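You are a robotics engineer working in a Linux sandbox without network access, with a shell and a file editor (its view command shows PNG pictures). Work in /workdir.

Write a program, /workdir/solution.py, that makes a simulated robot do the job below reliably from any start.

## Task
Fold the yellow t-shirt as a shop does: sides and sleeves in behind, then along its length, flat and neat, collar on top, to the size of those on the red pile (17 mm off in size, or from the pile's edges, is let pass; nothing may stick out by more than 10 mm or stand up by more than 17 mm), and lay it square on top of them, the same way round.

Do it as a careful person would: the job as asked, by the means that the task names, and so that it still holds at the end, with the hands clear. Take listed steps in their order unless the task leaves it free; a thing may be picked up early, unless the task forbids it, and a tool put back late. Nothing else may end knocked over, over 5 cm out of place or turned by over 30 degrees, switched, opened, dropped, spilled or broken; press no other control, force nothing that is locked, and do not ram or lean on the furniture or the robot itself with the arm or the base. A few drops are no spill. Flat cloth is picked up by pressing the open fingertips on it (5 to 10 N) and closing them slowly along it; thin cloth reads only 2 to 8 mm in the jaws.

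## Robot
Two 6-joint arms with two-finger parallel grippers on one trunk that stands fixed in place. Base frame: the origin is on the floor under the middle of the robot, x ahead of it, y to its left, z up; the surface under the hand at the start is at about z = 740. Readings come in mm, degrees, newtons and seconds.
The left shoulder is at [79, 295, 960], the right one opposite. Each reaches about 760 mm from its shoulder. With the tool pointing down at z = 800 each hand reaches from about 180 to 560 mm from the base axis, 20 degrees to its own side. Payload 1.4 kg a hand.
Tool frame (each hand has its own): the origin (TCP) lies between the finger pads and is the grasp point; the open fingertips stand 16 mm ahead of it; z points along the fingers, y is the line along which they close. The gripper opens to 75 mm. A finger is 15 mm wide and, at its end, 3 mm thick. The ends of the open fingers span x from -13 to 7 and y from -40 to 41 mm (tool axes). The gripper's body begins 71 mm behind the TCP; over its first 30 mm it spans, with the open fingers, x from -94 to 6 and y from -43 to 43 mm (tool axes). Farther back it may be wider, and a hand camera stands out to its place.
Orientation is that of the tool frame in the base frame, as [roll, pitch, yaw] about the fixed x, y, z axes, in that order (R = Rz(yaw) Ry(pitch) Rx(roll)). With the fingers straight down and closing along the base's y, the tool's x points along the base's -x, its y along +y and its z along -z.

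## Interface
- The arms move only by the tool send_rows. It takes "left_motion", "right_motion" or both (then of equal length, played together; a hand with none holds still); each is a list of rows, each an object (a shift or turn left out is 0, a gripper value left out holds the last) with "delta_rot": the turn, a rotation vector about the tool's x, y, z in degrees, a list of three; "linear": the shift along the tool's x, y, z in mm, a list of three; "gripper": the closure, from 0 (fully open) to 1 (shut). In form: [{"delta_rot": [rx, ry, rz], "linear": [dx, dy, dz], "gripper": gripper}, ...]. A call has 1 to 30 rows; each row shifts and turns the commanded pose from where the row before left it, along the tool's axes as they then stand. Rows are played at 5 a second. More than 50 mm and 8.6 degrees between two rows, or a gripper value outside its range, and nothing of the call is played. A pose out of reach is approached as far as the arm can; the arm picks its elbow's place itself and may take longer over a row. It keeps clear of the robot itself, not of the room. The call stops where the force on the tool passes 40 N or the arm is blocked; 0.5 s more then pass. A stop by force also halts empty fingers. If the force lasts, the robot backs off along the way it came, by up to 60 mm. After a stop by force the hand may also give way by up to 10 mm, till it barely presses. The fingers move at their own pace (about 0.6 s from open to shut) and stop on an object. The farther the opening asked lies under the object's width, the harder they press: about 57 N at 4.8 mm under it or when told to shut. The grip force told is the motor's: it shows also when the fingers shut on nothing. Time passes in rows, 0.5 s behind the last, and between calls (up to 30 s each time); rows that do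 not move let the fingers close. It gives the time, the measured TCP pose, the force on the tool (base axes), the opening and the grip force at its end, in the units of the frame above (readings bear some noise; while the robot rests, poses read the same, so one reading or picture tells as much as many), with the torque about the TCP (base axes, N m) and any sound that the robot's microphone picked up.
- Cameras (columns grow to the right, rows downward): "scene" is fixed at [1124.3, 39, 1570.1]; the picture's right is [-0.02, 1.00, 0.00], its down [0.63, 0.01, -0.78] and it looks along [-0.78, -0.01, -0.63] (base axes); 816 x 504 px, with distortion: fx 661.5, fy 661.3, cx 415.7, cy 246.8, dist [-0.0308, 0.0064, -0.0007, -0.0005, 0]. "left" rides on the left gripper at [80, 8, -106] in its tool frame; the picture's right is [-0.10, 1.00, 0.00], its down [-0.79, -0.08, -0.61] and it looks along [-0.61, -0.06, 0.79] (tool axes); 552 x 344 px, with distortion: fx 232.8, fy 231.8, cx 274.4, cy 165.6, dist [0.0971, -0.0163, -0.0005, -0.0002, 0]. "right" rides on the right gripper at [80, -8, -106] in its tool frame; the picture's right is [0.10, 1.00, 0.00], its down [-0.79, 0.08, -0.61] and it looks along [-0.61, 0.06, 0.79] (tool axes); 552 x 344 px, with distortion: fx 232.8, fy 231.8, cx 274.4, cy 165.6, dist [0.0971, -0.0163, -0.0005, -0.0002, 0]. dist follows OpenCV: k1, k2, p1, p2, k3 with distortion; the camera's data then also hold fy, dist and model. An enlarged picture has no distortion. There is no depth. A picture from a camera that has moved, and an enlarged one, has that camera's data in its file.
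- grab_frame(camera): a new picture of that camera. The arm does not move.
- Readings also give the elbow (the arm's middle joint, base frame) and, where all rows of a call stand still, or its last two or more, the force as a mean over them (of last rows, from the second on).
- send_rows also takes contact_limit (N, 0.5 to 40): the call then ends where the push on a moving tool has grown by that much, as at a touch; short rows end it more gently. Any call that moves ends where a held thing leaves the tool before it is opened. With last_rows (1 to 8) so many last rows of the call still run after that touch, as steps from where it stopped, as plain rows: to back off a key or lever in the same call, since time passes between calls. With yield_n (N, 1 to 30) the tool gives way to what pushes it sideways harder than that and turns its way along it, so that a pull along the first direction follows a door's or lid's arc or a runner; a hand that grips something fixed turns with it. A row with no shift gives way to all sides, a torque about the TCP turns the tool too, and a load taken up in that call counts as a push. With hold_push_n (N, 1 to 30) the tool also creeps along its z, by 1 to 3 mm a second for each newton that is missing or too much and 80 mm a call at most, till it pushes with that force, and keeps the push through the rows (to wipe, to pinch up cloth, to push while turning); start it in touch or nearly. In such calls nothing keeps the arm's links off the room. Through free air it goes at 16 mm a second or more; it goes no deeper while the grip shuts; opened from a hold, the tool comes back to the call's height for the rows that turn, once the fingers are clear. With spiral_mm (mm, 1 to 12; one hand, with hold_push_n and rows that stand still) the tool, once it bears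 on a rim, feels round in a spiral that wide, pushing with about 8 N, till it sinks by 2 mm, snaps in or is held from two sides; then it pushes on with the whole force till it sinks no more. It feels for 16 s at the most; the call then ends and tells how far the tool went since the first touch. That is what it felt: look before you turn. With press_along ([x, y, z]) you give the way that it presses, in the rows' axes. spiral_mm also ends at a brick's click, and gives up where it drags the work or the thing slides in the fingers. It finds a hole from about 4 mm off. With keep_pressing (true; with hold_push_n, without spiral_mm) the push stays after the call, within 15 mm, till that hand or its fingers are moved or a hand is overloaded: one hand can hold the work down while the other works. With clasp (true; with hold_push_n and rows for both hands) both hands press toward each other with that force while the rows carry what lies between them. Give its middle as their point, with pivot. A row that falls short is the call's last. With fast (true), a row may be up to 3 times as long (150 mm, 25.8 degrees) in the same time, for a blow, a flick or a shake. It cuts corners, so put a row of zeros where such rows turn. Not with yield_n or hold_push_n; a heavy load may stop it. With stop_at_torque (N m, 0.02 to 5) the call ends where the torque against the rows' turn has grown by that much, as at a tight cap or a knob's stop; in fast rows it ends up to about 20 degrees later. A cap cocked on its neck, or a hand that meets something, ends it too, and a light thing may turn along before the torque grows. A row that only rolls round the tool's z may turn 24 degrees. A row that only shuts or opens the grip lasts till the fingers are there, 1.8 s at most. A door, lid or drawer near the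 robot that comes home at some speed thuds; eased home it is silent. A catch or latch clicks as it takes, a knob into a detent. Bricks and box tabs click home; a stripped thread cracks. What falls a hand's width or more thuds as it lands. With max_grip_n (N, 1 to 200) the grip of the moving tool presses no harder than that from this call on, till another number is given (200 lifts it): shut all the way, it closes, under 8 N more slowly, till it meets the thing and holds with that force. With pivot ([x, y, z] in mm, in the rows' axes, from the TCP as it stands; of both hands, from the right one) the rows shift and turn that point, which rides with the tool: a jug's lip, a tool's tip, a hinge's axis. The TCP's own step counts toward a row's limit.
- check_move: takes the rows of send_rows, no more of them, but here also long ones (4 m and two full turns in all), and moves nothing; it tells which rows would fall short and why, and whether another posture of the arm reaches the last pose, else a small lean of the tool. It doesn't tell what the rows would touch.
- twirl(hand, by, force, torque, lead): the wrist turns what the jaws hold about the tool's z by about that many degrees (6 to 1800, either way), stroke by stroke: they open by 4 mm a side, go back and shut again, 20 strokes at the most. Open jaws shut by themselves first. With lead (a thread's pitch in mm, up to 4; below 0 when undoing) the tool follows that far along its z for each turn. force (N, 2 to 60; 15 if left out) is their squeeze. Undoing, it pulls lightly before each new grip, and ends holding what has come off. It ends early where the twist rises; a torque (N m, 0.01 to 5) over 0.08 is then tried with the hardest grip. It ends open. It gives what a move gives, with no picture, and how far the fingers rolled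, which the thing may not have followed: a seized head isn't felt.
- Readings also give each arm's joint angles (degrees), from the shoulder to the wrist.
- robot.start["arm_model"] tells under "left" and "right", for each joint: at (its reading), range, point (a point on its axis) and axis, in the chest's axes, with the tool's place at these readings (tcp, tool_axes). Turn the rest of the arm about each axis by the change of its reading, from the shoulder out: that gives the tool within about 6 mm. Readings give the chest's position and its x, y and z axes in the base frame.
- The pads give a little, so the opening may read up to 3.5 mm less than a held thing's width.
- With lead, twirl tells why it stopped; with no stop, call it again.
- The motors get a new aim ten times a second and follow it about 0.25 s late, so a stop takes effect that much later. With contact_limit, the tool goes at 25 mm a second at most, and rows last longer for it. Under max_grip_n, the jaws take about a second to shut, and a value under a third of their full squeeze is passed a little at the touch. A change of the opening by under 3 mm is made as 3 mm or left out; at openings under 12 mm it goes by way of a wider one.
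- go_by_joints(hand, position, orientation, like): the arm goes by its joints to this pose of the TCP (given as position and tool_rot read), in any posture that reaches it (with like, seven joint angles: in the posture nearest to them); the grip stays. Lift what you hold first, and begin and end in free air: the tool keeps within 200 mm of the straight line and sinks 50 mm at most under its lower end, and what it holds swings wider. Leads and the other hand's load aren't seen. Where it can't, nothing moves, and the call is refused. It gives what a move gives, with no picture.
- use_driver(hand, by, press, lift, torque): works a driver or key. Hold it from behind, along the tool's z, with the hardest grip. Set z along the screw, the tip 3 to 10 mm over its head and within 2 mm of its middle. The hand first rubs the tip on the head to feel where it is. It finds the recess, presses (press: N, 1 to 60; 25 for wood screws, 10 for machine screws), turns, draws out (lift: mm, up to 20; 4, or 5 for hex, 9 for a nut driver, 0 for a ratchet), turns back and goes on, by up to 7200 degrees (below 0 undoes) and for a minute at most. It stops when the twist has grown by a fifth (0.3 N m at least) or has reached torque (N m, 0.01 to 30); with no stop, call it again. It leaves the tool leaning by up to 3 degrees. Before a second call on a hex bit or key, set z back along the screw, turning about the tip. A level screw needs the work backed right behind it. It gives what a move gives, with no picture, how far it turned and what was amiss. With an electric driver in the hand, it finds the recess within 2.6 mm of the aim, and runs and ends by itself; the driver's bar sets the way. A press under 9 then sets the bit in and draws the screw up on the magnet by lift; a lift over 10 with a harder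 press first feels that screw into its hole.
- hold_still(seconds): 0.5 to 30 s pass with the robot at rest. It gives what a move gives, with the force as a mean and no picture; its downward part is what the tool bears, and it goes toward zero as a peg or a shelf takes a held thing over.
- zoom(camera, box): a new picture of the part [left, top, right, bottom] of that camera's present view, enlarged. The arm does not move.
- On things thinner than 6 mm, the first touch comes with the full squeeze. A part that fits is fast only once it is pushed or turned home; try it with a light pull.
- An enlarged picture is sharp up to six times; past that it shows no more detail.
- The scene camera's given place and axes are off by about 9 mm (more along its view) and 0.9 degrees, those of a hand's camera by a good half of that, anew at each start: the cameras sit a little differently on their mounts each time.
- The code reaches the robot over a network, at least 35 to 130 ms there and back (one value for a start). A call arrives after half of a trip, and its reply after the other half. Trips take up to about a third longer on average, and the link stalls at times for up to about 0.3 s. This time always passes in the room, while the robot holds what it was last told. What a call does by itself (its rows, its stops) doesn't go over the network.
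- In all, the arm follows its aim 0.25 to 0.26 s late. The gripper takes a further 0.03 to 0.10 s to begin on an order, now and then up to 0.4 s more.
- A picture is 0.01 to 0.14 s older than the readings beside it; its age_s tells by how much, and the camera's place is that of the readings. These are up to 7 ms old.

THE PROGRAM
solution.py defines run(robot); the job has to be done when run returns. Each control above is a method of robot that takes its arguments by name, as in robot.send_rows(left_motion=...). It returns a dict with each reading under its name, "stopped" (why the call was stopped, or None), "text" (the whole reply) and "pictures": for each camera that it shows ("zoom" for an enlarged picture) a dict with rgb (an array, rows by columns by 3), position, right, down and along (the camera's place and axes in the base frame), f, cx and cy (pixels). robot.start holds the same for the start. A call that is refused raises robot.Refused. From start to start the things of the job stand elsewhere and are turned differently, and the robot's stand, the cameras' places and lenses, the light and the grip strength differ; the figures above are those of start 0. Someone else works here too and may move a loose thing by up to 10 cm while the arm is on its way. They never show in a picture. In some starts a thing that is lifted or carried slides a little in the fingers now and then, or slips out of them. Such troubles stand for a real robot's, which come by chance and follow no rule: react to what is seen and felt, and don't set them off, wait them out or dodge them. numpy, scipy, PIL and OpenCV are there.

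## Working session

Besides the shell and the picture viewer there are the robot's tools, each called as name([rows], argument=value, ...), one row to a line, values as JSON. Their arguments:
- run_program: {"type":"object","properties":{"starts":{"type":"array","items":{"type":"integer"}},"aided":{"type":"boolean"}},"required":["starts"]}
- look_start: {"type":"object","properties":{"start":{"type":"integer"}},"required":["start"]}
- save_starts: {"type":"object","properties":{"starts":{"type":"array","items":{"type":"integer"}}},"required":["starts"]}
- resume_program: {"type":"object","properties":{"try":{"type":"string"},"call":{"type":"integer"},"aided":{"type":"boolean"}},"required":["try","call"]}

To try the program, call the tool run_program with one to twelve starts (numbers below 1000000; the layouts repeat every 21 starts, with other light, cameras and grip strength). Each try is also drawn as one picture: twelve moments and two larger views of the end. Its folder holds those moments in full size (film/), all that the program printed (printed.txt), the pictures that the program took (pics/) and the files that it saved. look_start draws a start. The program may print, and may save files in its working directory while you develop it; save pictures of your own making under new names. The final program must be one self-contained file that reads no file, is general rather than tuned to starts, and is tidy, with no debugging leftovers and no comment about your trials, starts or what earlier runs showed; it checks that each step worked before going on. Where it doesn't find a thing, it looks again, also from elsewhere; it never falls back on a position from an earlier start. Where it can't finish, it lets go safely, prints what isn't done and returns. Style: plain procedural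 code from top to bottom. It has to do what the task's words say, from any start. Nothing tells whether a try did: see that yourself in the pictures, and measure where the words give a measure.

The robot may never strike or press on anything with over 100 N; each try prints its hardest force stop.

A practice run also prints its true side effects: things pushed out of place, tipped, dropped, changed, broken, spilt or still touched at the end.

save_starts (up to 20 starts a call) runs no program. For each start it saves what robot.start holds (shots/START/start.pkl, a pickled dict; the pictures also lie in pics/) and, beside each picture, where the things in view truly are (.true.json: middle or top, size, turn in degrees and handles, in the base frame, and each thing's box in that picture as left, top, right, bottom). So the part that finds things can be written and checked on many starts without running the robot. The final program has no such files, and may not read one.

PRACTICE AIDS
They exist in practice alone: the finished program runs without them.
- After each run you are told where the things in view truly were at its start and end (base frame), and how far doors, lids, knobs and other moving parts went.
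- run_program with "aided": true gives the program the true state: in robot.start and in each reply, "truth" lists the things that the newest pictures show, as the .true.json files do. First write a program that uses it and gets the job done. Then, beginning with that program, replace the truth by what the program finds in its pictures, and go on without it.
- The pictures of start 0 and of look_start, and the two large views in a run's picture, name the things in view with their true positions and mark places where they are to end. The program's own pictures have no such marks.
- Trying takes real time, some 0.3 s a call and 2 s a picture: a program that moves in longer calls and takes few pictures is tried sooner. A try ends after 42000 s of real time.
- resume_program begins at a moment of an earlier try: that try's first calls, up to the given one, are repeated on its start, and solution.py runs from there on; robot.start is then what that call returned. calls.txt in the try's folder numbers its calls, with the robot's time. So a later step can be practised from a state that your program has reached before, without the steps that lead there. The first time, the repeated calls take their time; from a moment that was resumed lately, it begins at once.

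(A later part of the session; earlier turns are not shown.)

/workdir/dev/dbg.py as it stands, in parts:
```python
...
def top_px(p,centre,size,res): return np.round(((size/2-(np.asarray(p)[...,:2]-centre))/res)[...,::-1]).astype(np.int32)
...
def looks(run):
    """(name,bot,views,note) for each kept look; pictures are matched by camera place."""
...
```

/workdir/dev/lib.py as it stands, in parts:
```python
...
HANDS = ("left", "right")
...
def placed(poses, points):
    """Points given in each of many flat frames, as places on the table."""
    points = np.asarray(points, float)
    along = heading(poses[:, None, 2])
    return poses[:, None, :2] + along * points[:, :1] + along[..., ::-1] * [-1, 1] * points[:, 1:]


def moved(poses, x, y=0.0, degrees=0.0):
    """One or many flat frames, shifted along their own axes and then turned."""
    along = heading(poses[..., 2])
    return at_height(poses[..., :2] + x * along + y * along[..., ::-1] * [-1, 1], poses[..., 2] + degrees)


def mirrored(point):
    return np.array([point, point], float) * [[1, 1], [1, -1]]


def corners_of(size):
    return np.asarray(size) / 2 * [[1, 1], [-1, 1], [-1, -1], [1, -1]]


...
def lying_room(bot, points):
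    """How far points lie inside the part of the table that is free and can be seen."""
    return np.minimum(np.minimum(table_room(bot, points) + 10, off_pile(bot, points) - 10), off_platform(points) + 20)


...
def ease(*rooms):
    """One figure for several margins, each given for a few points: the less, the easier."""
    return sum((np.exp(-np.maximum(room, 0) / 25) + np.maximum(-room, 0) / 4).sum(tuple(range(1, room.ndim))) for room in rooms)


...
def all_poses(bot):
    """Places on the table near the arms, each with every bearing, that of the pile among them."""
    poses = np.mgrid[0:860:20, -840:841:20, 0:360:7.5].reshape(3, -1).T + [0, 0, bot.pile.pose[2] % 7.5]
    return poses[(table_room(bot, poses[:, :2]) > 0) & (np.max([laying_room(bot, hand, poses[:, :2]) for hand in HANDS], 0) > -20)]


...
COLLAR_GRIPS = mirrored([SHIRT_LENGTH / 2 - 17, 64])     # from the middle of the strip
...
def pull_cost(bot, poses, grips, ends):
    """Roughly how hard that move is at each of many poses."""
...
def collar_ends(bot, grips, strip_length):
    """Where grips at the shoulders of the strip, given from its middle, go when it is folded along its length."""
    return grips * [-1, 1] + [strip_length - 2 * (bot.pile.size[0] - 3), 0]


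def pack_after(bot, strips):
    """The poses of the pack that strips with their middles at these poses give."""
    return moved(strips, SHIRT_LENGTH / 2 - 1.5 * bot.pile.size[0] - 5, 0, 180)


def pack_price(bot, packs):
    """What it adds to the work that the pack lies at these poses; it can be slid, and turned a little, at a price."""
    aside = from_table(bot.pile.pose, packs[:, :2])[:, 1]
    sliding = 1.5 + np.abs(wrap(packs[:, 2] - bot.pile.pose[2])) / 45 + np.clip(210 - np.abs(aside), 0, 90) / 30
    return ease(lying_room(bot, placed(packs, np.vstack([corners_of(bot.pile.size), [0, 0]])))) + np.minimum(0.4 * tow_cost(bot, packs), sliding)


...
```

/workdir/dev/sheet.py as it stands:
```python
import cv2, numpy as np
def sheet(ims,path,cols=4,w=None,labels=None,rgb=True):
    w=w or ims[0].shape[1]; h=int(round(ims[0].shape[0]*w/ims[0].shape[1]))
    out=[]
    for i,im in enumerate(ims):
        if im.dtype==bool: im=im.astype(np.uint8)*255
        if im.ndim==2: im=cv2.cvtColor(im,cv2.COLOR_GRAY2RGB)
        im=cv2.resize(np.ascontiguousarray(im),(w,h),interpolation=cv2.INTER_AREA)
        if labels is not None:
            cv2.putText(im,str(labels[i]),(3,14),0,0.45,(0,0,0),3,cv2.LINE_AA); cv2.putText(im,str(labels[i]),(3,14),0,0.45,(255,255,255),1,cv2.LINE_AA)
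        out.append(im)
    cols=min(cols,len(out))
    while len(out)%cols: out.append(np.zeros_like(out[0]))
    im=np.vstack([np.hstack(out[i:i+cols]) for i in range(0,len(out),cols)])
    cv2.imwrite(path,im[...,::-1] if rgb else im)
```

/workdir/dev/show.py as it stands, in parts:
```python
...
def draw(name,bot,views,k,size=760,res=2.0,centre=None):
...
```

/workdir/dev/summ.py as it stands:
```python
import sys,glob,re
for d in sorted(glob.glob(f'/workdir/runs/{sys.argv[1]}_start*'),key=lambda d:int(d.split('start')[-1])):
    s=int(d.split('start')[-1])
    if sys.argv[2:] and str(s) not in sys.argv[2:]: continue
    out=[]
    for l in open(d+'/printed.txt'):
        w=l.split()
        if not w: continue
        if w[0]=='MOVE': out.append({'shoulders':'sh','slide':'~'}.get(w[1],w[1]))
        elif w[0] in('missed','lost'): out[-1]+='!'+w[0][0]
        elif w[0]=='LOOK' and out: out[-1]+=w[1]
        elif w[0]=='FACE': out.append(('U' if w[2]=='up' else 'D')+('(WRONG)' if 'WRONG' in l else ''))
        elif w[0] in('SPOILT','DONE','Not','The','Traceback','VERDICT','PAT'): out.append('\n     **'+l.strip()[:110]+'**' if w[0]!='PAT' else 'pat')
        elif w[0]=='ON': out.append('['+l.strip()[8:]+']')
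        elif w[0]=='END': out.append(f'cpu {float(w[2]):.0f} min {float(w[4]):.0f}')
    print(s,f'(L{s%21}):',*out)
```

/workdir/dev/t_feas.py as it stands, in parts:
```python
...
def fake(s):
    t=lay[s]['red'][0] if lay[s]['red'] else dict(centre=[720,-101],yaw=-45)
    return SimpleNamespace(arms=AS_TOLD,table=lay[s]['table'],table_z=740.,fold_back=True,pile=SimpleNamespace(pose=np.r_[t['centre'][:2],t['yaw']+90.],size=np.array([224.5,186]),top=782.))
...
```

```bash
cd /workdir/dev; cat show.py | head -40; cat dbg.py; for s in 37 56; do grep "^MOVE\|^LOOK\|^   missed\|^   lost\|^hem\|^neck\|^one side\|^shoulders\|^FACE" ../runs/031_start$s/printed.txt | cut -c1-170 | sed 's/views.*//; s/jaws.*lean \[[^]]*\]//'; echo; done | head -150
```

```text
"""show.py run [starts] : top-down pictures of all kept looks"""
from dbg import *
import glob,os
def draw(name,bot,views,k,size=760,res=2.0,centre=None):
    o=k['outline']; c=(o.max(0)+o.min(0))/2 if centre is None else centre
    im=top_view(bot,[v for v in views if v.camera!='scene'] ,c,size,res).copy()
    for t in k.get('truth') or []:
        if 'yellow' in t['name'] and 'own_corners' in t:
            for p,col in zip(t['own_corners']+[t['neck']],[(0,0,255),(0,200,255),(255,0,0),(255,0,255),(255,255,255)]):
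                cv2.circle(im,tuple(top_px(np.array(p),c,size,res).tolist()),3,col,1,cv2.LINE_AA)
    for line in k.get('lines',[]): cv2.polylines(im,[top_px(np.array(line),c,size,res)],False,(0,0,0),1,cv2.LINE_AA)
    for p in k.get('marks',[]): cv2.drawMarker(im,tuple(top_px(np.array(p),c,size,res).tolist()),(0,0,0),cv2.MARKER_CROSS,7)
    return im
if __name__=='__main__':
    ims=[];lab=[]; opt=dict(a.split('=') for a in sys.argv[2:] if '=' in a); S=[a for a in sys.argv[2:] if '=' not in a]
    runs=[r for a in sys.argv[1].split(',') for r in ([f'{a}_start{s}' for s in S] or sorted((os.path.basename(p) for p in glob.glob(f'/workdir/runs/{a}_*')),key=lambda r:int(r.split('start')[1].split('_')[0])))]
    for r in runs:
        for name,bot,views,k in eval('looks(r)[%s]'%opt.get('k',':')):
            ims.append(draw(name,bot,views,k,int(opt.get('size',700)),float(opt.get('res',2.2)))); lab.append(f"{r.split('start')[1]} #{k['n']} {name}")
    sheet(ims,'/workdir/view/a.png',int(opt.get('cols',6)),labels=lab)
"""Development helpers: top-down pictures and replay of logged runs."""
import sys; sys.path.insert(0,'/workdir/dev')
from lib import *
from rec import *
from sheet import sheet
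np.set_printoptions(precision=1,suppress=True,linewidth=220)
def top_grid(centre,size,res):
    g=np.mgrid[size/2:-size/2:-res,size/2:-size/2:-res]
    return np.moveaxis(g,0,-1)+centre
def top_px(p,centre,size,res): return np.round(((size/2-(np.asarray(p)[...,:2]-centre))/res)[...,::-1]).astype(np.int32)
def top_view(bot,views,centre,size=800,res=1.5,z=None):
    P=at_height(top_grid(centre,size,res),z or bot.table_z+4).astype('f4'); acc=0; W=1e-12
    for v in views:
        C,A=camera_pose(bot,v); d=P-C
        ok=np.ones(v.rgb.shape[:2],'u1')
        if v.camera in HANDS and 'dist' in v.lens: ok[gripper_mask(v.camera)]=0
        ok=np.pad(ok[1:-1,1:-1],1); known=cv2.morphologyEx(v.masks.max(2),cv2.MORPH_CLOSE,disk(4))>0
        w=np.minimum(cv2.distanceTransform(ok*known,cv2.DIST_L2,3)/10,1)**3+1e-6*ok
        w=seen_at(bot,v,w.astype('f4'),P)*(-d[...,2]/length(d))**16
        im=v.rgb.astype('f4')*np.exp([bot.casts[v.camera][0],0,bot.casts[v.camera][1]]).astype('f4')
        g=v.masks[...,0]>0
        if g.sum()>500: im*=160/np.median(im[...,1][g])
        acc=acc+seen_at(bot,v,im,P)*w[...,None]; W=W+w
    return np.clip(acc/W[...,None],0,255).astype('u1')
def things(robot,name): return [t for t in robot.truth if name in t['name']]
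class Replay:
    """Answers calls from a log, in order."""
    Refused=RuntimeError
    def __init__(s,run):
        s.L=[e for e in load('/workdir/runs/'+run) if not e[1].startswith('note')]; s.i=0; s.start=s._get()
    def _get(s):
        d=dict(s.L[s.i][3]); s.i+=1; d['pictures']={c:dec(p) for c,p in d['pictures'].items()}
        if d.get('truth'): s.truth=d['truth']
        return d
    def note(s,*a,**k): pass
    def __getattr__(s,name):
        def call(**k):
            assert s.L[s.i][1]==name,(s.i,s.L[s.i][1],name)
            return s._get()
        return call
def slim(bot):
    return {k:v for k,v in vars(bot).items() if k in('errors','arms','scene_errors','table','table_z','pile','mounts','casts','fingertips')}|{'lenses':{h:{k:v for k,v in l.items() if k!='rgb'} for h,l in bot.lenses.items()}}
def pack(views): return [{k:(cv2.imencode('.png',x,[cv2.IMWRITE_PNG_COMPRESSION,1])[1] if k=='rgb' else x) for k,x in vars(v).items() if k!='masks'} for v in views]
def unpack(k):
    bot=SimpleNamespace(**k['bot']); views=[]
    for d in k['views']:
        v=SimpleNamespace(**d); v.rgb=cv2.imdecode(v.rgb,1); v.masks=colour_masks(v.rgb,bot.casts[v.camera]); views.append(v)
    return bot,views
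def notes(run,name): return [(e[0],e[2]) for e in load('/workdir/runs/'+run) if e[1]=='note:'+name]
def start_no():
    import os; return int(os.getcwd().split('start')[-1].split('_')[0])
def keep(robot,bot,name,shirt,**k):
    robot.note('look',what=name,bot=slim(bot),views=[{a:b for a,b in vars(v).items() if a not in('masks','rgb')} for v in shirt.views],outline=shirt.outline,truth=robot.truth,**k)
    y=things(robot,'yellow')
    print('LOOK',name,'area',len(shirt.points)*4,y[0] if y else None,flush=True)
def looks(run):
    """(name,bot,views,note) for each kept look; pictures are matched by camera place."""
    L=load('/workdir/runs/'+run); pics={}; out=[]
    for n,name,k,d in L:
        for c,p in d.get('pictures',{}).items(): pics[c,tuple(np.array(p['position'],float))]=p
        if name=='note:look':
            bot=SimpleNamespace(**k['bot']); views=[]
            for x in k['views']:
                v=SimpleNamespace(**x); v.rgb=dec(pics.get((v.camera,tuple(v.told[0]))))['rgb']; v.masks=colour_masks(v.rgb,bot.casts[v.camera]); views.append(v)
            out.append((k['what'],bot,views,dict(k,n=n)))
    return out
def resumed(robot,run,what):
    """The bot as it was kept in an earlier run, with a known aim."""
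    k=[e[2] for e in load('/workdir/runs/'+run) if e[1]=='note:look' and (e[2]['what']==what or e[0]==what)][-1]
    bot=SimpleNamespace(**k['bot'],robot=robot,reply=robot.start,views=[None]*50,aim_lost=set(HANDS),lookouts={h:lookouts(h) for h in HANDS})
    if 'left_position' not in bot.reply: bot.reply=robot.hold_still(seconds=0.5)
    robot.start=dict(robot.start,pictures=robot.grab_frame(camera='scene')['pictures'])
    bot.aim={h:read_joints(bot.reply,h) for h in HANDS}; regain_aim(bot)
    return bot,k
def variant():
    import os
    for i in range(100):
        try: os.mkdir(f'/tmp/variant/{i}'); return i
        except FileExistsError: pass
def guarded(f):
    def run(robot):
        import traceback
        try: f(Rec(robot))
        except Exception: traceback.print_exc(file=sys.stdout)
        print('cpu',time.process_time(),time.strftime('%H:%M:%S')); print(' '*3000)
    return run
def close_up(bot,hand,tag=''):
    bot.robot.grab_frame(camera=hand)
def peek(bot,point,half=110,camera='scene',tag=''):
    """A zoomed picture round a point."""
    v=SimpleNamespace(camera=camera,nudge=np.zeros(3))
    if camera=='scene':
        if not hasattr(bot,'scene_pic'): bot.scene_pic=bot.robot.grab_frame(camera='scene')['pictures']['scene']
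        v.told=told_pose(bot.scene_pic); lens=bot.scene_pic; W,H=816,504
    else:
        v.q=read_joints(bot.reply,camera); v.torques=weight_torques(AS_TOLD[camera],v.q); lens=bot.lenses[camera]; W,H=552,344
    C,A=camera_pose(bot,v); p=np.r_[point[:2],point[2] if len(point)>2 else bot.table_z+15]
    c=pixels_of(lens,(p-C)@A); r=lens['f']*half/length(p-C)*np.array([1,H/W]); c=np.clip(c,r,[W,H]-r)
    try: bot.robot.zoom(camera=camera,box=np.clip(np.r_[c-r,c+r],0,[W,H,W,H]).astype(int).tolist()); bot.robot.note('peek',tag=tag)
    except Exception as e: print('peek',e)
def look(bot,name,near,height=3,**k):
    s=find_shirt(bot,near,height); keep(bot.robot,bot,name,s,**k); return s
LOOK #44 after heap t=3min area 31684 
MOVE line strain 0.2 cost 0.0 [320.  200.  257.8] left [407.  442.9 741.8]->[320.  200.  755.6]  
LOOK #56 after line t=12min area 42428 
MOVE ends strain 2.0 cost 12.1 [240.  400.  182.8] right [329.5 194.9 743.9]->[250.8 175.3 755.6]  left [327.2 588.7 741.8]->[229.2 6
LOOK #71 after ends t=23min area 101892 
neck? 3.53 [ 218.9  548.9 -180.8]
one side? 0.55 [485.3 262.1 328.4]
hem? 0.86 [ 87.7 392.7 176.7]
MOVE cuffs strain 1.9 cost 7.2 [520.  440.    2.8] right [252.2 177.5 743.6]->[530.8 215.3 755.6]  left [506.8 506.7 741.8]->[509.2 664.7
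LOOK #86 after cuffs t=30min area 100596 
neck? 2.08 [ 319.4  293.7 -130. ]
one side? 0.76 [317.1 290.9 226.6]
hem? 0.52 [104.  411.  176.2]
hem, one side? 0.77 [109.2 528.2 178.3]
FACE truly down score 0.006  ('neck', array([-8.7, -4.1]))
shoulders at -65.08 158.60000000000002 [[ -73.6  151.9]
MOVE hem strain 3.3 cost 20.4 [242.2 545.8 126.4] left [232.  536.  741.8]->[437.5 467.3 755.5]  right [320.  316.  745.4]->[242.5 252.
MOVE slide strain 0.3 cost 0.1 [242.2 545.8 126.4] left [373.3 329.7 745.2]->[268.9 509.6 745.8]  
LOOK #108 after slide t=39min area 138204 
neck? 3.66 [521.3 491.7  69.3]
one side? 0.64 [154.5 439.8 165.9]
hem? 0.59 [324.9 104.1 250.9]
hem, one side? 0.84 [151.7 421.  166. ]
MOVE line strain 0.2 cost 0.0 [320.  200.  265.3] left [323.5 633.8 741.7]->[320.  200.  755.5]  
LOOK #120 after line t=45min area 55120 
MOVE ends strain 1.7 cost 12.0 [240.  400.  182.8] right [331.1 207.8 743.8]->[251.5 160.9 755.5]  left [410.2 649.4 741.7]->[228.5 639
LOOK #132 after ends t=50min area 112860 
neck? 1.62 [ 179.5  404.9 -179. ]
hem? 0.88 [ 96.6 400.9 180.9]
FACE truly up score 0.061  ('neck', array([-1.4,  0.9]))
shoulders at -46.6 119.0 [[ -46.4  119.2]
MOVE cuffs strain 2.1 cost 5.8 [520.  460.    2.8] right [258.  171.9 743.5]->[531.6 219.  755.5]  left [507.9 549.1 742.9]->[508.4 701. 
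LOOK #150 after cuffs t=56min area 107572 
neck? 2.39 [ 305.2  327.1 -136.5]
one side? 0.70 [303.1 325.7 223.3]
hem? 0.52 [418.7 174.7 276.3]
hem, one side? 0.70 [105.6 531.  182.4]
FACE truly up score 0.044  ('neck', array([-5.9,  2.4]))
shoulders at -46.6 119.0 [[ -52.7  117. ]
MOVE line strain 0.3 cost 0.0 [320.  200.  257.8] left [547.4 293.8 741.7]->[320.  200.  755.5]  
LOOK #165 after line t=64min area 39452 
MOVE ends strain 2.0 cost 12.2 [240.  400.  182.8] right [330.9 178.7 742.9]->[250.8 175.3 755.5]  left [340.1 561.9 741.7]->[229.2 624
LOOK #180 after ends t=68min area 104656 
neck? 1.44 [464.6 264.7 -43.2]
hem? 0.49 [655.7 509.6   5.5]
hem, one side? 0.67 [656.6 502.2   5.8]
FACE truly down score 0.006  ('neck', array([-6.4, -4.2]))
shoulders at -65.08 158.60000000000002 [[ -66.9  154.6]
MOVE shoulders strain 2.5 cost 26.6 [280.  420.  167.8] left [521.7 423.2 741.7]->[314.5 578.9 755.5]  right [314.7 184.5 742.9]->[245.5 
LOOK #198 after shoulders t=74min area 122092 
neck? 4.15 [ 496.   215.8 -105.8]
one side? 0.55 [567.1 251.3 317.4]
hem? 0.91 [201.9 456.  165.3]
MOVE line strain 0.9 cost 0.0 [320.  200.  250.3] left [630.3 493.2 745. ]->[320.  200.  755.5]  
LOOK #213 after line t=79min area 55372 
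MOVE ends strain 1.7 cost 12.0 [240.  400.  182.8] right [333.5 203.  743.8]->[251.  170.9 755.5]  left [479.3 606.2 742.9]->[229.  629
LOOK #228 after ends t=84min area 88668 
neck? 0.77 [396.1 546.   47.5]
hem? 0.54 [643.3 427.8  -1.2]
hem, one side? 0.76 [643.3 439.4 359. ]
FACE truly up score 0.024  ('neck', array([-11.4,   0.6]))
shoulders at -46.6 119.0 [[ -48.5  116.6]
MOVE line strain 0.2 cost 0.0 [320.  200.  257.8] left [487.6 307.3 741.7]->[320.  200.  755.5]  
LOOK #246 after line t=92min area 53960 
MOVE ends strain 1.7 cost 12.0 [240.  400.  182.8] right [329.2 203.1 743.8]->[251.4 163.1 755.5]  left [428.8 636.  742.9]->[228.6 636
   missed right [ 3.1 -5.9 -5. ] w3.5 left [-4.3 -7.1  1.6] w0.0 
LOOK #260 after ends missed t=97min area 53628 
MOVE line strain 0.3 cost 0.0 [320.  200.  257.8] left [420.9 635.1 741.7]->[320.  200.  755.5]  
LOOK #278 after line t=104min area 51928 
MOVE ends strain 1.3 cost 11.9 [240.  400.  182.8] right [337.  207.6 743.8]->[250.8 174.6 755.5]  left [466.2 608.8 742.9]->[229.2 625
LOOK #296 after ends t=112min area 84476 
neck? 0.61 [410.  496.2  34.6]
hem? 0.45 [648.1 334.8   0.5]
hem, one side? 0.66 [648.9 376.4   0.6]
FACE truly down score 0.005  ('neck', array([-11.2,  -2.2]))
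shoulders at -65.08 158.60000000000002 [[ -63.3  160.1]
MOVE line strain 0.2 cost 0.0 [320.  680.   92.8] left [457.  242.9 741.7]->[320.  680.  755.5]  
LOOK #313 after line t=120min area 69432 

LOOK #44 after heap t=3min area 28940 
MOVE line strain 1.2 cost 0.0 [360.  200.  267.2] left [408.6 473.4 741.5]->[360.  200.  755.2]  
LOOK #56 after line t=13min area 44656 
MOVE ends strain 2.0 cost 15.8 [240.  420.  184.7] right [377.  196.5 744.3]->[258.5 195.8 755.3]  left [337.1 566.  741.5]->[221.5 644
LOOK #74 after ends t=26min area 30800 
MOVE line strain 0.3 cost 0.0 [360.  200.  274.7] left [221.4 623.6 741.6]->[360.  200.  755.4]  
LOOK #89 after line t=31min area 60832 
MOVE ends strain 1.9 cost 15.7 [240.  420.  184.7] right [344.7 214.3 744.4]->[259.3 186.5 755.4]  left [270.6 646.5 741.6]->[220.7 6
LOOK #104 after ends t=36min area 55596 
MOVE hem strain 1.1 cost 20.0 [213.  547.2 135.9] right [278.  220.  743.7]->[265.9 265.  755.4]  left [396.  386.  740.4]->[414.1 495.
MOVE slide strain 0.4 cost 0.2 [213.  547.2 135.9] left [377.8 355.6 745. ]->[245.3 515.9 744.4]  
LOOK #132 after slide t=45min area 118132 
neck? 2.79 [539.2 421.5  -7.6]
one side? 0.56 [456.6 262.6 314.4]
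hem? 0.78 [497.1 238.2 317. ]
MOVE line strain 0.3 cost 0.0 [340.  220.  259.7] left [534.8 504.5 741.7]->[340.  220.  755.4]  
LOOK #144 after line t=51min area 43476 
MOVE ends strain 1.9 cost 15.7 [240.  420.  184.7] right [335.8 230.  744.9]->[259.2 187.2 755.4]  left [373.6 665.6 741.7]->[220.8 652
LOOK #162 after ends t=57min area 50460 
MOVE line strain 0.2 cost 0.0 [360.  200.  274.7] left [222.4 640.9 741.7]->[360.  200.  755.4]  
LOOK #174 after line t=62min area 45180 
MOVE ends strain 1.3 cost 15.7 [240.  420.  184.7] right [363.7 188.2 744.5]->[258.5 195.8 755.4]  left [350.5 599.8 741.7]->[221.5 6
LOOK #195 after ends t=68min area 50432 
MOVE line strain 0.2 cost 0.0 [360.  200.  274.7] left [232.3 639.2 741.7]->[360.  200.  755.4]  
LOOK #207 after line t=73min area 51476 
MOVE ends strain 1.1 cost 15.6 [240.  420.  184.7] right [354.4 193.  743.7]->[258.5 195.8 755.4]  left [323.9 610.6 741.7]->[221.5 644
LOOK #222 after ends t=78min area 107064 
neck? 1.26 [ 178.9  386.9 -174.2]
hem? 0.89 [ 81.3 387.1 193.6]
FACE truly down score 0.004  ('neck', array([-9.9,  1.9]))
shoulders at -51.64 129.8 [[ -41.4  136.9]
MOVE shoulders strain 4.2 cost 28.1 [315.9 582.4 128.4] right [233.9 254.8 745.3]->[329.3 293.  755.4]  left [212.  526.5 742.3]->[510.
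MOVE slide strain 0.2 cost 0.1 [315.9 582.4 128.4] left [454.3 370.9 745. ]->[343.8 547.1 745. ]  
LOOK #241 after slide t=89min area 80616 
neck? 2.92 [ 416.7  652.3 -234.9]
one side? 0.54 [270.2 476.2 207.5]
hem? 0.59 [592.2 744.8  56.2]
hem, one side? 0.70 [585.3 749.4  56.4]
MOVE line strain 0.3 cost 0.0 [340.  220.  252.2] left [596.5 461.  743.7]->[340.  220.  755.4]  
LOOK #256 after line t=97min area 50980 
MOVE ends strain 2.0 cost 15.9 [240.  420.  184.7] right [339.3 239.2 744.9]->[258.8 191.9 755.4]  left [525.6 624.3 743.7]->[221.2 648
LOOK #271 after ends t=106min area 49020 
MOVE line strain 0.2 cost 0.0 [360.  200.  267.2] left [377.4 332.4 741.7]->[360.  200.  755.4]  
LOOK #283 after line t=117min area 38392 
```

```bash
cd /workdir/dev; cat > show9.py <<'E'
"""show9.py run start:n,n ... : chosen looks, whole work area"""
from dbg import *
from show import draw
ims=[];lab=[]
for a in sys.argv[2:]:
    s,ns=a.split(':'); ns=[int(n) for n in ns.split(',')]
    for l in looks(f'{sys.argv[1]}_start{s}'):
        if l[3]['n'] in ns:
            b=l[1]; c=np.array([400.,np.clip(l[3]['outline'][:,1].mean(),-380,380)]); im=draw(*l,900,2.3,c)
            for h in HANDS: cv2.circle(im,tuple(top_px(b.arms[h].root,c,900,2.3).tolist()),int(662/2.3),(255,255,255),1)
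            ims.append(im); lab.append(f"{s} #{l[3]['n']} {l[0]}")
sheet(ims,'/workdir/view/a.png',5,labels=lab)
E
./py show9.py 031 37:71,86,108,132,150,180,198,228,296 56:74,104,132,162,222,241
```

```text
(no output)
```

View /workdir/view/a.png

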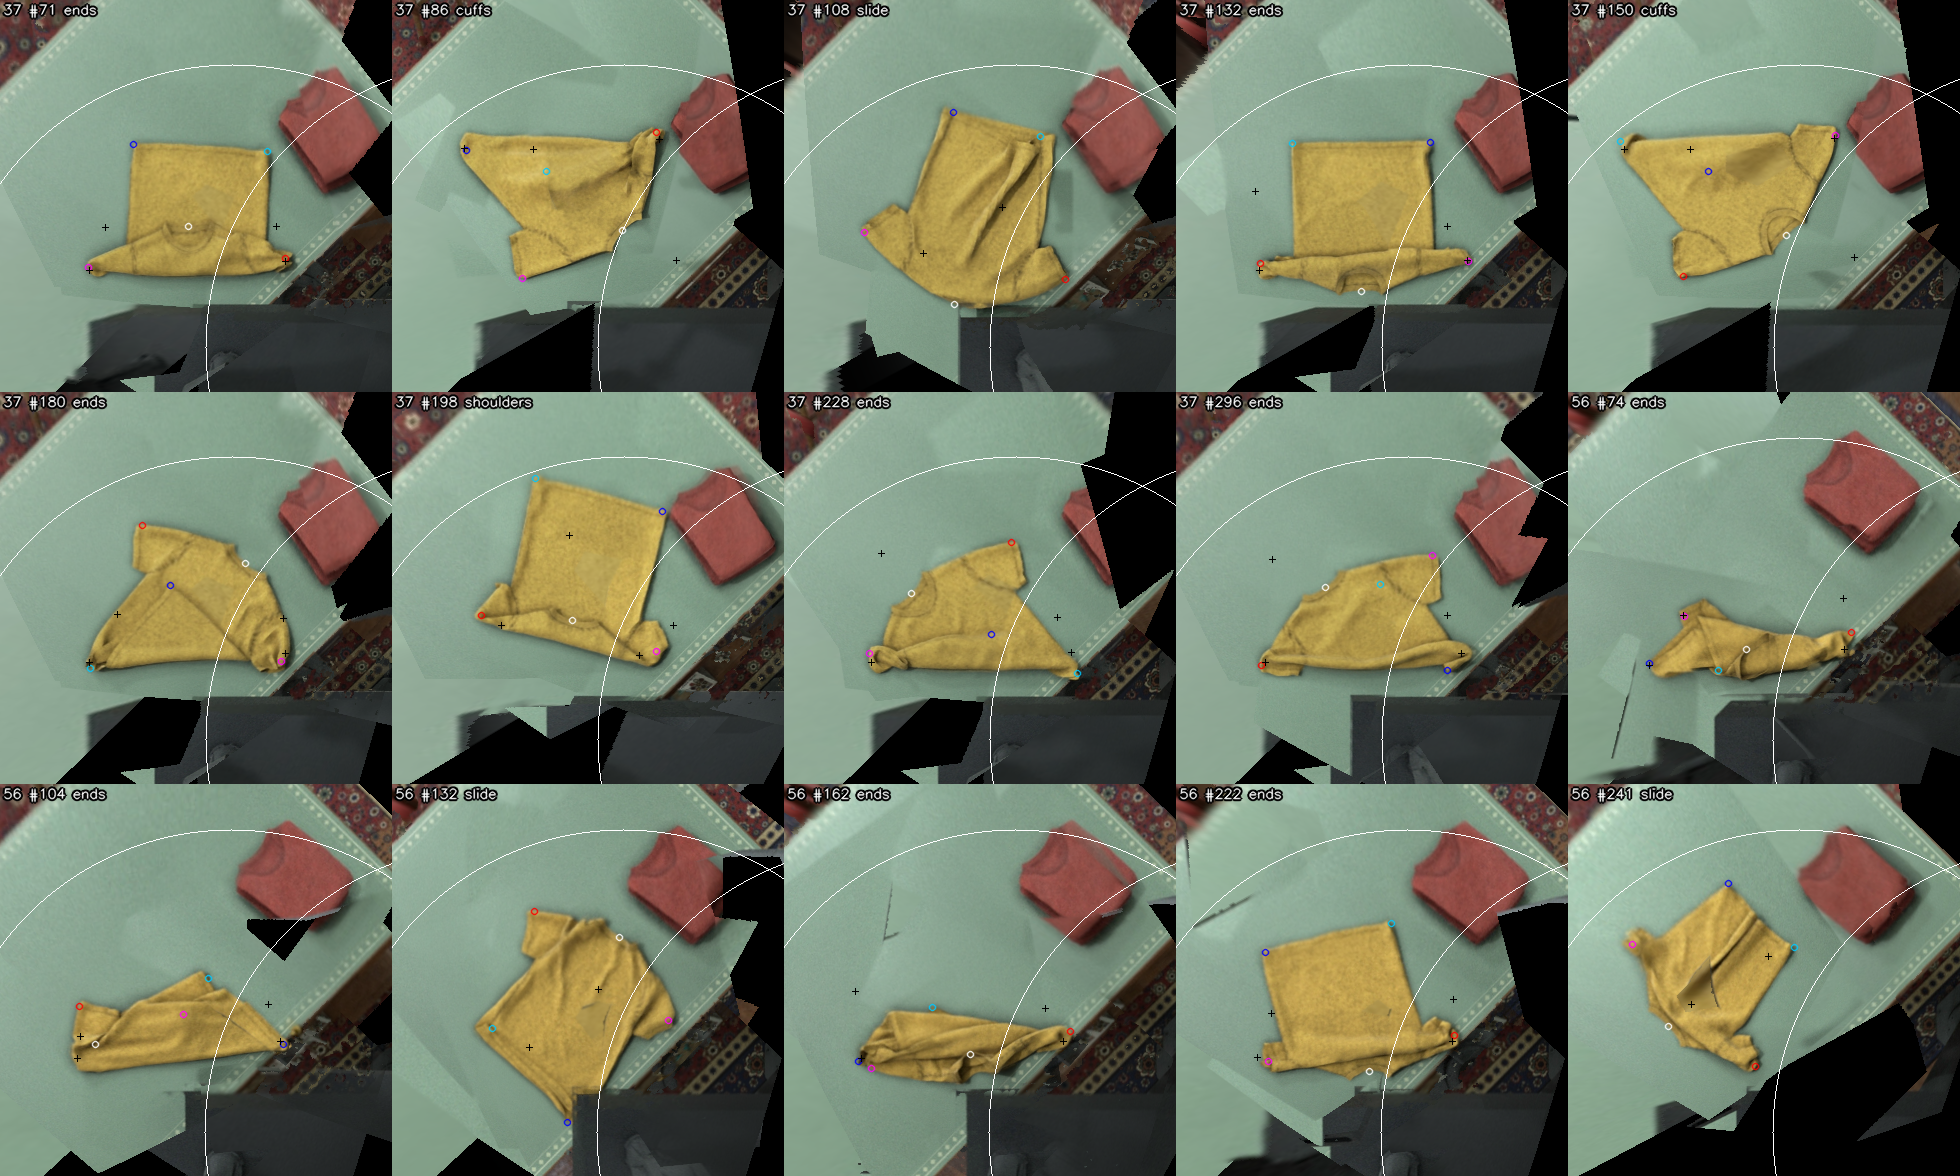

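```bash
cd /workdir/dev; cat t_feas.py | head -30; cat > t_drawn.py <<'E'
from t_feas import *
for s in (0,11,13,14,16,17,19,2,5):
    bot=fake(s); P=all_poses(bot)
    out=[]
    for d in (0,120,170):
        ends=collar_ends(bot,COLLAR_GRIPS,430)+[d,0]
        c=pull_cost(bot,P,COLLAR_GRIPS,ends)
        rim=np.vstack([corners_of([430,172]),mirrored([0,86]),mirrored([-110,86])])
        room=lying_room(bot,placed(P,rim)).min(1)
        c2=c+ease(room)+pack_price(bot,pack_after(bot,moved(P,d)))
        out.append(f'd{d}: n<6 {(c2<6).sum():4d} n<10 {(c2<10).sum():4d} n<15 {(c2<15).sum():4d} best {c2.min():.1f} {P[c2.argmin()]}')
    print(s,*out,sep='\n   ')
E
./py t_drawn.py
```

```text
from dbg import *
import pickle
lay=pickle.load(open('/workdir/dev/layouts.pkl','rb'))
def fake(s):
    t=lay[s]['red'][0] if lay[s]['red'] else dict(centre=[720,-101],yaw=-45)
    return SimpleNamespace(arms=AS_TOLD,table=lay[s]['table'],table_z=740.,fold_back=True,pile=SimpleNamespace(pose=np.r_[t['centre'][:2],t['yaw']+90.],size=np.array([224.5,186]),top=782.))
def blob(tips):
    p=np.zeros(MAP_SHAPE,'u1'); cv2.fillPoly(p,[np.round((np.array(tips)-MAP_ORIGIN)/CELL)[:,::-1].astype(np.int32)],1); return shape_of(p>0)
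def show(n,m): print(f' {n}:',None if m is None else f'{getattr(m,"lay","")} c{getattr(m,"cost",0):.1f} s{m.strain:.1f}',end=';')
if __name__=='__main__':
  for s in map(int,sys.argv[1:]):
    bot=fake(s); t=time.time(); print(s,end=' ')
    m=plan_draw_out(bot,(np.array(lay[s]['yellow'][:2],float),0.)); show('draw',m)
    if not m: print(); continue
    o=to_table(m.lay,[[15,0],[-200,90],[-480,0],[-200,-90]]); m=plan_by_ends(bot,blob(o),o[[0,2]]); show('ends',m)
    if not m: print(); continue
    o=to_table(m.lay,np.array([[0,255],[0,-255],[-300,-125]])*[1,m.side])
    for face in (True,False):
      for bot.fold_back in (True,False):
        h=plan_by_side(bot,blob(o),o[[2,1]],1,face); show(f'\n     side up={face} back={bot.fold_back}',h)
        if h and face==(h.side==1):
            pose=h.pose; print(' pose',pose,end='')
            for sg in ([h.side] if h.folds else [1,-1]):
                show('sl',plan_pull(bot,[(to_table(pose,CUFF_GRIP*[1,sg]),pose[2]+90)],[to_table(pose,[-143,-17*sg])]))
            show('len',plan_pull(bot,[(to_table(pose,[-416,0]),pose[2])],[to_table(pose,[-40,0])]))
            show('len2',plan_pull(bot,[(to_table(pose,[-416,y]),pose[2]) for y in(68,-68)],[to_table(pose,[-40,y]) for y in (68,-68)]))
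            show('carry',plan_onto_pile(bot,np.r_[to_table(pose,[-222,0]),pose[2]],True,np.r_[to_table(bot.pile.pose,[-110,0]),bot.pile.pose[2]]))
    print('  t',round(time.time()-t),flush=True)
0
   d0: n<6   30 n<10  128 n<15  272 best 5.1 [460.  140.  171.5]
   d120: n<6  545 n<10 1070 n<15 1828 best 2.8 [520.  80. 224.]
   d170: n<6  955 n<10 1646 n<15 2557 best 2.2 [540. 100. 224.]
11
   d0: n<6    7 n<10   66 n<15  163 best 5.5 [440. 180. 165.]
   d120: n<6  217 n<10  573 n<15 1139 best 4.2 [480. 180. 180.]
   d170: n<6  540 n<10 1069 n<15 1803 best 3.6 [460. 200. 225.]
13
   d0: n<6   11 n<10  108 n<15  245 best 5.6 [ 460. -180.  199.]
   d120: n<6  223 n<10  584 n<15 1071 best 4.7 [ 520.  -180.   191.5]
   d170: n<6  478 n<10 1101 n<15 1871 best 4.4 [ 520. -200.  184.]
14
   d0: n<6    0 n<10    0 n<15    0 best 30.4 [440. 120. 320.]
   d120: n<6    0 n<10    0 n<15    0 best 21.9 [420.  320.  192.5]
   d170: n<6    0 n<10    0 n<15   13 best 10.3 [440.  320.  192.5]
16
   d0: n<6    0 n<10    0 n<15    0 best 22.9 [420.  280.  176.5]
   d120: n<6    0 n<10    5 n<15   31 best 7.9 [440.  300.  176.5]
   d170: n<6    9 n<10   71 n<15  177 best 5.4 [440.  300.  191.5]
17
   d0: n<6    0 n<10    0 n<15    0 best 23.5 [440.  40. 135.]
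   d120: n<6    0 n<10    3 n<15   28 best 9.4 [440.  280.  187.5]
   d170: n<6   11 n<10   80 n<15  218 best 5.6 [440. 280. 195.]
19
   d0: n<6    4 n<10   99 n<15  232 best 5.8 [ 480. -160.  203.]
   d120: n<6  182 n<10  559 n<15 1067 best 5.0 [ 500. -200.  188.]
   d170: n<6  426 n<10 1064 n<15 1843 best 4.7 [ 540. -180.  188.]
2
   d0: n<6  220 n<10  406 n<15  691 best 2.3 [460.   0. 178.]
   d120: n<6 1046 n<10 1549 n<15 2322 best 1.7 [540.   0. 178.]
   d170: n<6 1567 n<10 2229 n<15 3190 best 1.6 [600.   0. 178.]
5
   d0: n<6  360 n<10  729 n<15 1304 best 3.6 [480. -60. 190.]
   d120: n<6 1900 n<10 2835 n<15 4188 best 2.8 [520. -40. 190.]
   d170: n<6 2751 n<10 3896 n<15 5530 best 2.7 [560. -40. 190.]
```

```bash
cd /workdir/dev; grep -h "^PAT\|^ON PILE\|^HEIGHTS\|^nudge\|MOVE nudge" ../runs/031_start53/printed.txt | cut -c1-200; echo; grep -h -B1 -A3 "^PAT" ../runs/031_start53/printed.txt | tail -12 | cut -c1-200; python3 summ.py 030 | cut -c1-330 | grep -v "^     \*\*VERD"
```

```text
ON PILE [  2.9 -11.2] turn -1.9 size [227.3 218.8] off 15.1
nudge [-105.6   75.4] [-10.   2.] left 8.5 strain 0.5
MOVE nudge strain 0.5 cost 0.0  right [ 600.  -134.   786.2]->[ 587.6 -142.8  794.2] jaws [46.7 47.5] lean [35. 15.] 
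ON PILE [-12.3  -4.3] turn 3.0 size [227.7 213.3] off 18.0
HEIGHTS n 6045 median 28.0 p99 44.0 max 46.0 at [ 17.4 -74.8] true 44.0
PAT [ 19.2 -70.7] strain 113.2
PAT [-52.5 -78.5] strain 113.3
PAT [12.2 63.1] strain 3.7
PAT [-121.7   65.5] strain 0.2
PAT [81.5 64.7] strain 113.3
PAT [ 88.1 -63.2] strain 113.3
ON PILE [-10.1  -5.2] turn 4.6 size [228.3 212.9] off 19.1
HEIGHTS n 6327 median 26.0 p99 44.0 max 46.0 at [ 17.6 -75.2] true 44.0
PAT [ 20.1 -81. ] strain 113.4
PAT [-43.9 -84.2] strain 113.3
ON PILE [-10.3  -4.7] turn 4.7 size [227.2 213.2] off 19.3
nudge [-58.4  95.8] [10. 10.] left 8.3 strain 0.3
MOVE nudge strain 0.3 cost 0.0  right [ 602.  -104.   785.4]->[599.2 -85.1 794.2] jaws [143.3 138.4] lean [28. 30.] 
ON PILE [-10.6  -1.6] turn 3.0 size [227.5 211.7] off 16.3
HEIGHTS n 7264 median 26.0 p99 42.0 max 42.0 at [-58.4 -84.2] true 42.0
PAT [-74.   91.1] strain 0.5
ON PILE [-10.5   0.4] turn 12.5 size [241.3 212.6] off 36.4
HEIGHTS n 7274 median 26.0 p99 54.0 max 66.0 at [ 40.9 -55.8] true 42.0

HEIGHTS n 6327 median 26.0 p99 44.0 max 46.0 at [ 17.6 -75.2] true 44.0
PAT [ 20.1 -81. ] strain 113.4
PAT [-43.9 -84.2] strain 113.3
  #252 send_rows t=379.3 real=9/4655 L [465.5, 172.7, 1220.0] F[-0.6, 1.1, -0.8] w75.0 R [472.0, -175.9, 1221.5] F[-0.4, -1.1, -3.0] w75.0 
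  #256 send_rows t=381.4 real=5/4664 L [465.8, 173.4, 1220.0] F[-0.5, 1.1, -1.3] w75.0 R [600.6, -191.2, 1065.4] F[0.5, 0.2, 1.4] w75.0 
LOOK #258 after pats t=78min area 43192 views 5 {'centre': [703.0, -121.0, 795.0], 'top_z': 826.0} [[725.0, -107.0, 771.0], [717.0, -98.0, 750.0]]
--
  #271 send_rows t=404.1 real=13/4916 L [197.9, 504.9, 1084.1] F[2.8, 1.9, 3.5] w40.0 R [556.1, -77.9, 929.6] F[6.0, 4.0, 1.7] w39.8 
PAT [-74.   91.1] strain 0.5
  #272 send_rows t=406.2 real=47/4964 L [197.8, 505.1, 1084.0] F[1.2, -0.2, 0.6] w40.0 R [599.4, -107.3, 802.8] F[2.1, 1.0, 4.0] w39.8 
  #273 send_rows t=407.4 real=47/5011 L [197.8, 505.1, 1083.9] F[1.1, 0.5, 1.8] w40.0 R [568.8, -91.2, 913.0] F[4.1, 2.9, 0.5] w39.8 
  #274 send_rows t=410.6 real=17/5028 L [467.1, 172.3, 1218.2] F[4.2, -2.6, 4.5] w75.0 R [473.9, -170.5, 1221.4] F[2.1, 2.0, 1.4] w74.8 
23 (L2): line#56 ends#68 cuffs#80 hem#92 D sh#107 D hem#122 D sh#137 D tug#152 D side#178 ~#189 side#209 ~#220 length!m#231 length#250 tow#262 [[-8.7 -5.9] turn -2.6 size [223.3 189.1] off 13.0] nudge#274 [[-3.2 -3. ] turn 0.7 size [224.8 192.5] off 4.5] pat pat pat#290 [[-3.5 -3.5] turn 0.5 size [224.5 193.2] off 4.6] U 
     **DONE** 
     **The shirt is folded and lies on the pile.** cpu 78 min 88
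24 (L3): line#62 line#77 ends#89 hem#101 U sh#116 D(WRONG) line#130 ends#142 hem#154 D sh#169 D tug#184 hem#196 D side#217 ~#231 side#251 ~#262 length#282 ~#293 tow#311 [[-5.7 -9.9] turn 5.5 size [229.3 185.5] off 21.3] nudge!m#325 [[ -6.  -11.4] turn 4.9 size [227.5 181.4] off 21.4] nudge#340 [[-3.3 -6.9] turn 5.4 size [230.5 1
     **DONE** 
     **The shirt is folded and lies on the pile.** cpu 108 min 114
25 (L4): line#59 ends#71 D sh#86 D sh#104 D tug#119 D side#145 ~#156 side!l#169 
     **SPOILT a side is not folded in straight**#176 hem#188 D line#203 ends#215 U(WRONG) hem#230 U(WRONG) side!m#243 side#263 ~#274 side#300 ~#311 length!m#322 length#341 ~#352 tow!m#363 tow#375 [[ 2.7 -8. ] turn 0.1 size [210.3 182.7] off 8.2] pat pat pat#394 [[  2.7 -10.3] turn 2.2 size [212.8 187.8] off 14.5] nudge#407 [[ 1.
     **SPOILT cloth sticks out the collar is not on top**#449 line#461 ends#473 hem#485 U sh#500 hem#512 D sh#529 D side#555 ~#569 side#589 ~#603 length#622 ~#633 tow#646 [[  7.9 -22.3] turn -9.0 size [221.2 185.6] off 40.7] nudge#659 [[  0.4 -13.2] turn -1.3 size [213.6 191.2] off 15.6] nudge#672 [[-0.8 -5.3] turn 3.5 size [210
     **SPOILT it is not of the pile's size it is not square on the pile cloth sticks out**#758 line#770 ends#782 
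     **Not done: dev time limit** cpu 205 min 216
27 (L6): line#56 line#68 ends#83 hem#95 D sh#110 D hem#128 D line#143 D sh#158 D sh#173 D tug#191 D sh#206 D side#229 ~#240 side#260 ~#271 length#292 tow#304 [[ -5.7 -21.3] turn -6.2 size [223.  188.4] off 33.8] nudge#316 [[-0.  -2.5] turn 1.9 size [224.3 185.5] off 6.2] pat pat pat#332 [[-0.4 -4.9] turn 2.1 size [226.3 188.4] o
     **DONE** 
     **The shirt is folded and lies on the pile.** cpu 109 min 111
28 (L7): line#59 ends#74 hem#86 U sh#101 hem#116 D side#139 ~#150 side#170 ~#181 length!m#192 length#211 ~#225 tow#237 [[-2.6 -3.5] turn 8.7 size [237.3 192.3] off 22.6] nudge#249 [[-1.4  3.9] turn 2.8 size [239.7 196.1] off 10.0] nudge#261 [[-0.2  2.5] turn 1.4 size [243.4 193.2] off 5.5] pat#271 [[0.5 2.6] turn 0.9 size [243.8
     **SPOILT it is not of the pile's size cloth sticks out**#284 line#302 ends#317 hem#329 line#341 line#353 ends#371 U(WRONG) sh#386 hem#398 U sh#415 D hem#430 D sh#445 D side#467 ~#478 side#497 ~#508 length!m#519 length#538 ~#552 tow#567 [[ 3.5 -8.7] turn -7.4 size [223.  189.3] off 23.8] nudge#579 [[ 2.9 -2.6] turn -2.1 size
     **DONE** 
     **The shirt is folded and lies on the pile.** cpu 168 min 158
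31 (L10): line#56 ends#68 cuffs#80 hem#95 D tug#109 D tug#124 D sh#139 hem#151 D side#173 ~#184 side#203 ~#214 length#233 tow#245 [[-3.5 -8.5] turn 1.7 size [218.4 210.3] off 11.8] nudge#257 [[ 3.9 -5.3] turn 1.8 size [218.1 209.9] off 8.8] nudge#269 [[-3.1 -0.1] turn 0.5 size [222.4 211.3] off 4.1] U 
     **SPOILT it is not of the pile's size cloth sticks out**#279 line#291 ends#303 hem#318 D(WRONG) sh#332 hem#344 U sh#359 hem#371 D side#396 ~#407 side!m#422 side!m#437 side!m#454 side!m#476 side!m#494 side!m#511 side!m#528 
     **SPOILT a side is not folded in**#535 D sh#550 D sh#565 D hem#580 D sh#598 D side#621 ~#632 side#655 ~#666 length#685 tow#700 [[ -3.5 -15.4] turn -5.1 size [219.  197.8] off 25.6] nudge#712 [[ 1.  -2.8] turn 1.9 size [223.3 201.3] off 6.5] pat pat#725 [[-0.6 -1.3] turn 3.5 size [222.3 204.1] off 8.2] nudge#737 [[-1.7  2.6]
     **SPOILT it is not of the pile's size it is not square on the pile**#757 line#769 ends#781 hem#793 hem#805 line#817 ends#832 line#844 ends#856 
     **Not done: dev time limit** cpu 224 min 217
35 (L14): line#56 ends#71 hem#83 D sh#97 
     **Not done: the shirt is not spread out: no hand can lift it** cpu 28 min 36
42 (L0): line#59 ends#71 hem#83 U sh#98 hem#110 D side#132 ~#143 side#166 ~#177 length#196 ~#207 tow#219 [[-2.5  4.3] turn 9.7 size [245.6 201.3] off 26.5] nudge#232 [[ 4.5 -9.1] turn 2.4 size [237.9 212. ] off 14.1] nudge!m#243 [[ 3.6 -8. ] turn 3.0 size [240.  209.5] off 14.5] nudge#255 [[ 1.4 -2.9] turn 1.7 size [239.7 208.1]
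     **SPOILT it is not of the pile's size it is not square on the pile**#313 line#325 ends#337 line#349 ends#361 hem#373 line#385 ends#400 line#412 ends#427 hem#442 D sh#457 D hem#475 D side#501 ~#512 side#532 ~#543 length#563 ~#574 tow#587 [[-1.9 -1.3] turn 0.4 size [219. 205.] off 2.7] pat pat pat#603 [[-2.  -1.3] turn -0.0 s
     **DONE** 
     **The shirt is folded and lies on the pile.** cpu 167 min 170
43 (L1): line!m#55 line#70 ends#85 cuffs#97 line#112 ends#124 cuffs#136 D side#159 ~#170 side#190 ~#201 length#220 ~#231 tow#243 [[-4.5 -5.9] turn 1.1 size [223.2 200.4] off 8.0] nudge#255 [[-5.2 -4. ] turn 0.3 size [222.4 196.6] off 5.7] pat pat#268 [[-6.1 -5.2] turn 0.8 size [226.6 198.6] off 7.4] nudge#280 [[-4.5 -2.9] turn 1
     **DONE** 
     **The shirt is folded and lies on the pile.** cpu 67 min 88
47 (L5): line#56 ends#68 U sh#83 hem#95 D side#120 ~#131 side#151 ~#162 length#182 ~#193 tow#205 [[-7.4 -7.1] turn 6.0 size [227.3 197. ] off 19.5] nudge!m#216 [[-8.2 -7.5] turn 5.2 size [223.8 197.8] off 18.0] nudge#228 [[ 0.8 -4.8] turn 5.6 size [228.4 195.2] off 16.4] nudge#240 [[-5.3  2.2] turn -0.2 size [230.1 195.2] off 5.
     **DONE** 
     **The shirt is folded and lies on the pile.** cpu 65 min 75
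54 (L12): line#62 ends#74 U sh#89 hem!m#102 line#117 ends#132 D sh#150 D tug#164 D tug#178 D hem#193 D sh#208 D hem#222 D tug#239 hem#251 D side#272 ~#283 side#303 ~#314 length#333 ~#344 tow#357 
     **SPOILT the shirt is not folded to the pile's size**#367 line#379 ends#391 U(WRONG) sh#409 line#421 ends#436 cuffs#451 hem#463 U sh#478 hem#493 D tug#508 D hem#523 D side#548 ~#562 side#578 ~#589 length#608 tow#620 [[  6.2 -12.6] turn -0.6 size [219.9 197.4] off 13.8] nudge#632 [[ 1.9 -5.1] turn -1.1 size [219.3 204.2] off
     **SPOILT it is not of the pile's size**#680 line#692 ends#704 hem#716 line#728 line#740 ends#752 hem#764 line#776 
     **Not done: dev time limit** cpu 206 min 217
55 (L13): line#68 ends#83 line#95 line#110 ends#122 U sh#137 D side#159 ~#173 
     **SPOILT a side is not folded in straight**#180 line#195 ends#213 U sh#228 D hem#243 D tug#258 D tug#273 D side#295 ~#306 side#326 ~#337 ~#348 ~#359 length#397 ~#408 tow#426 
     **SPOILT the shirt is not folded to the pile's size**#439 line#451 ends#466 cuffs#478 U(WRONG) hem#493 U sh#511 D hem#526 D side#549 ~#560 
     **SPOILT the shirt no longer lies flat**#567 line#579 ends#591 U sh#609 hem#621 D side#643 ~#654 side#673 ~#684 ~#695 length#724 
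     **SPOILT the shirt is not folded to the pile's size**#731 line#746 ends#761 cuffs#773 hem#785 U sh#800 hem#812 
     **Not done: dev time limit** cpu 251 min 218
```

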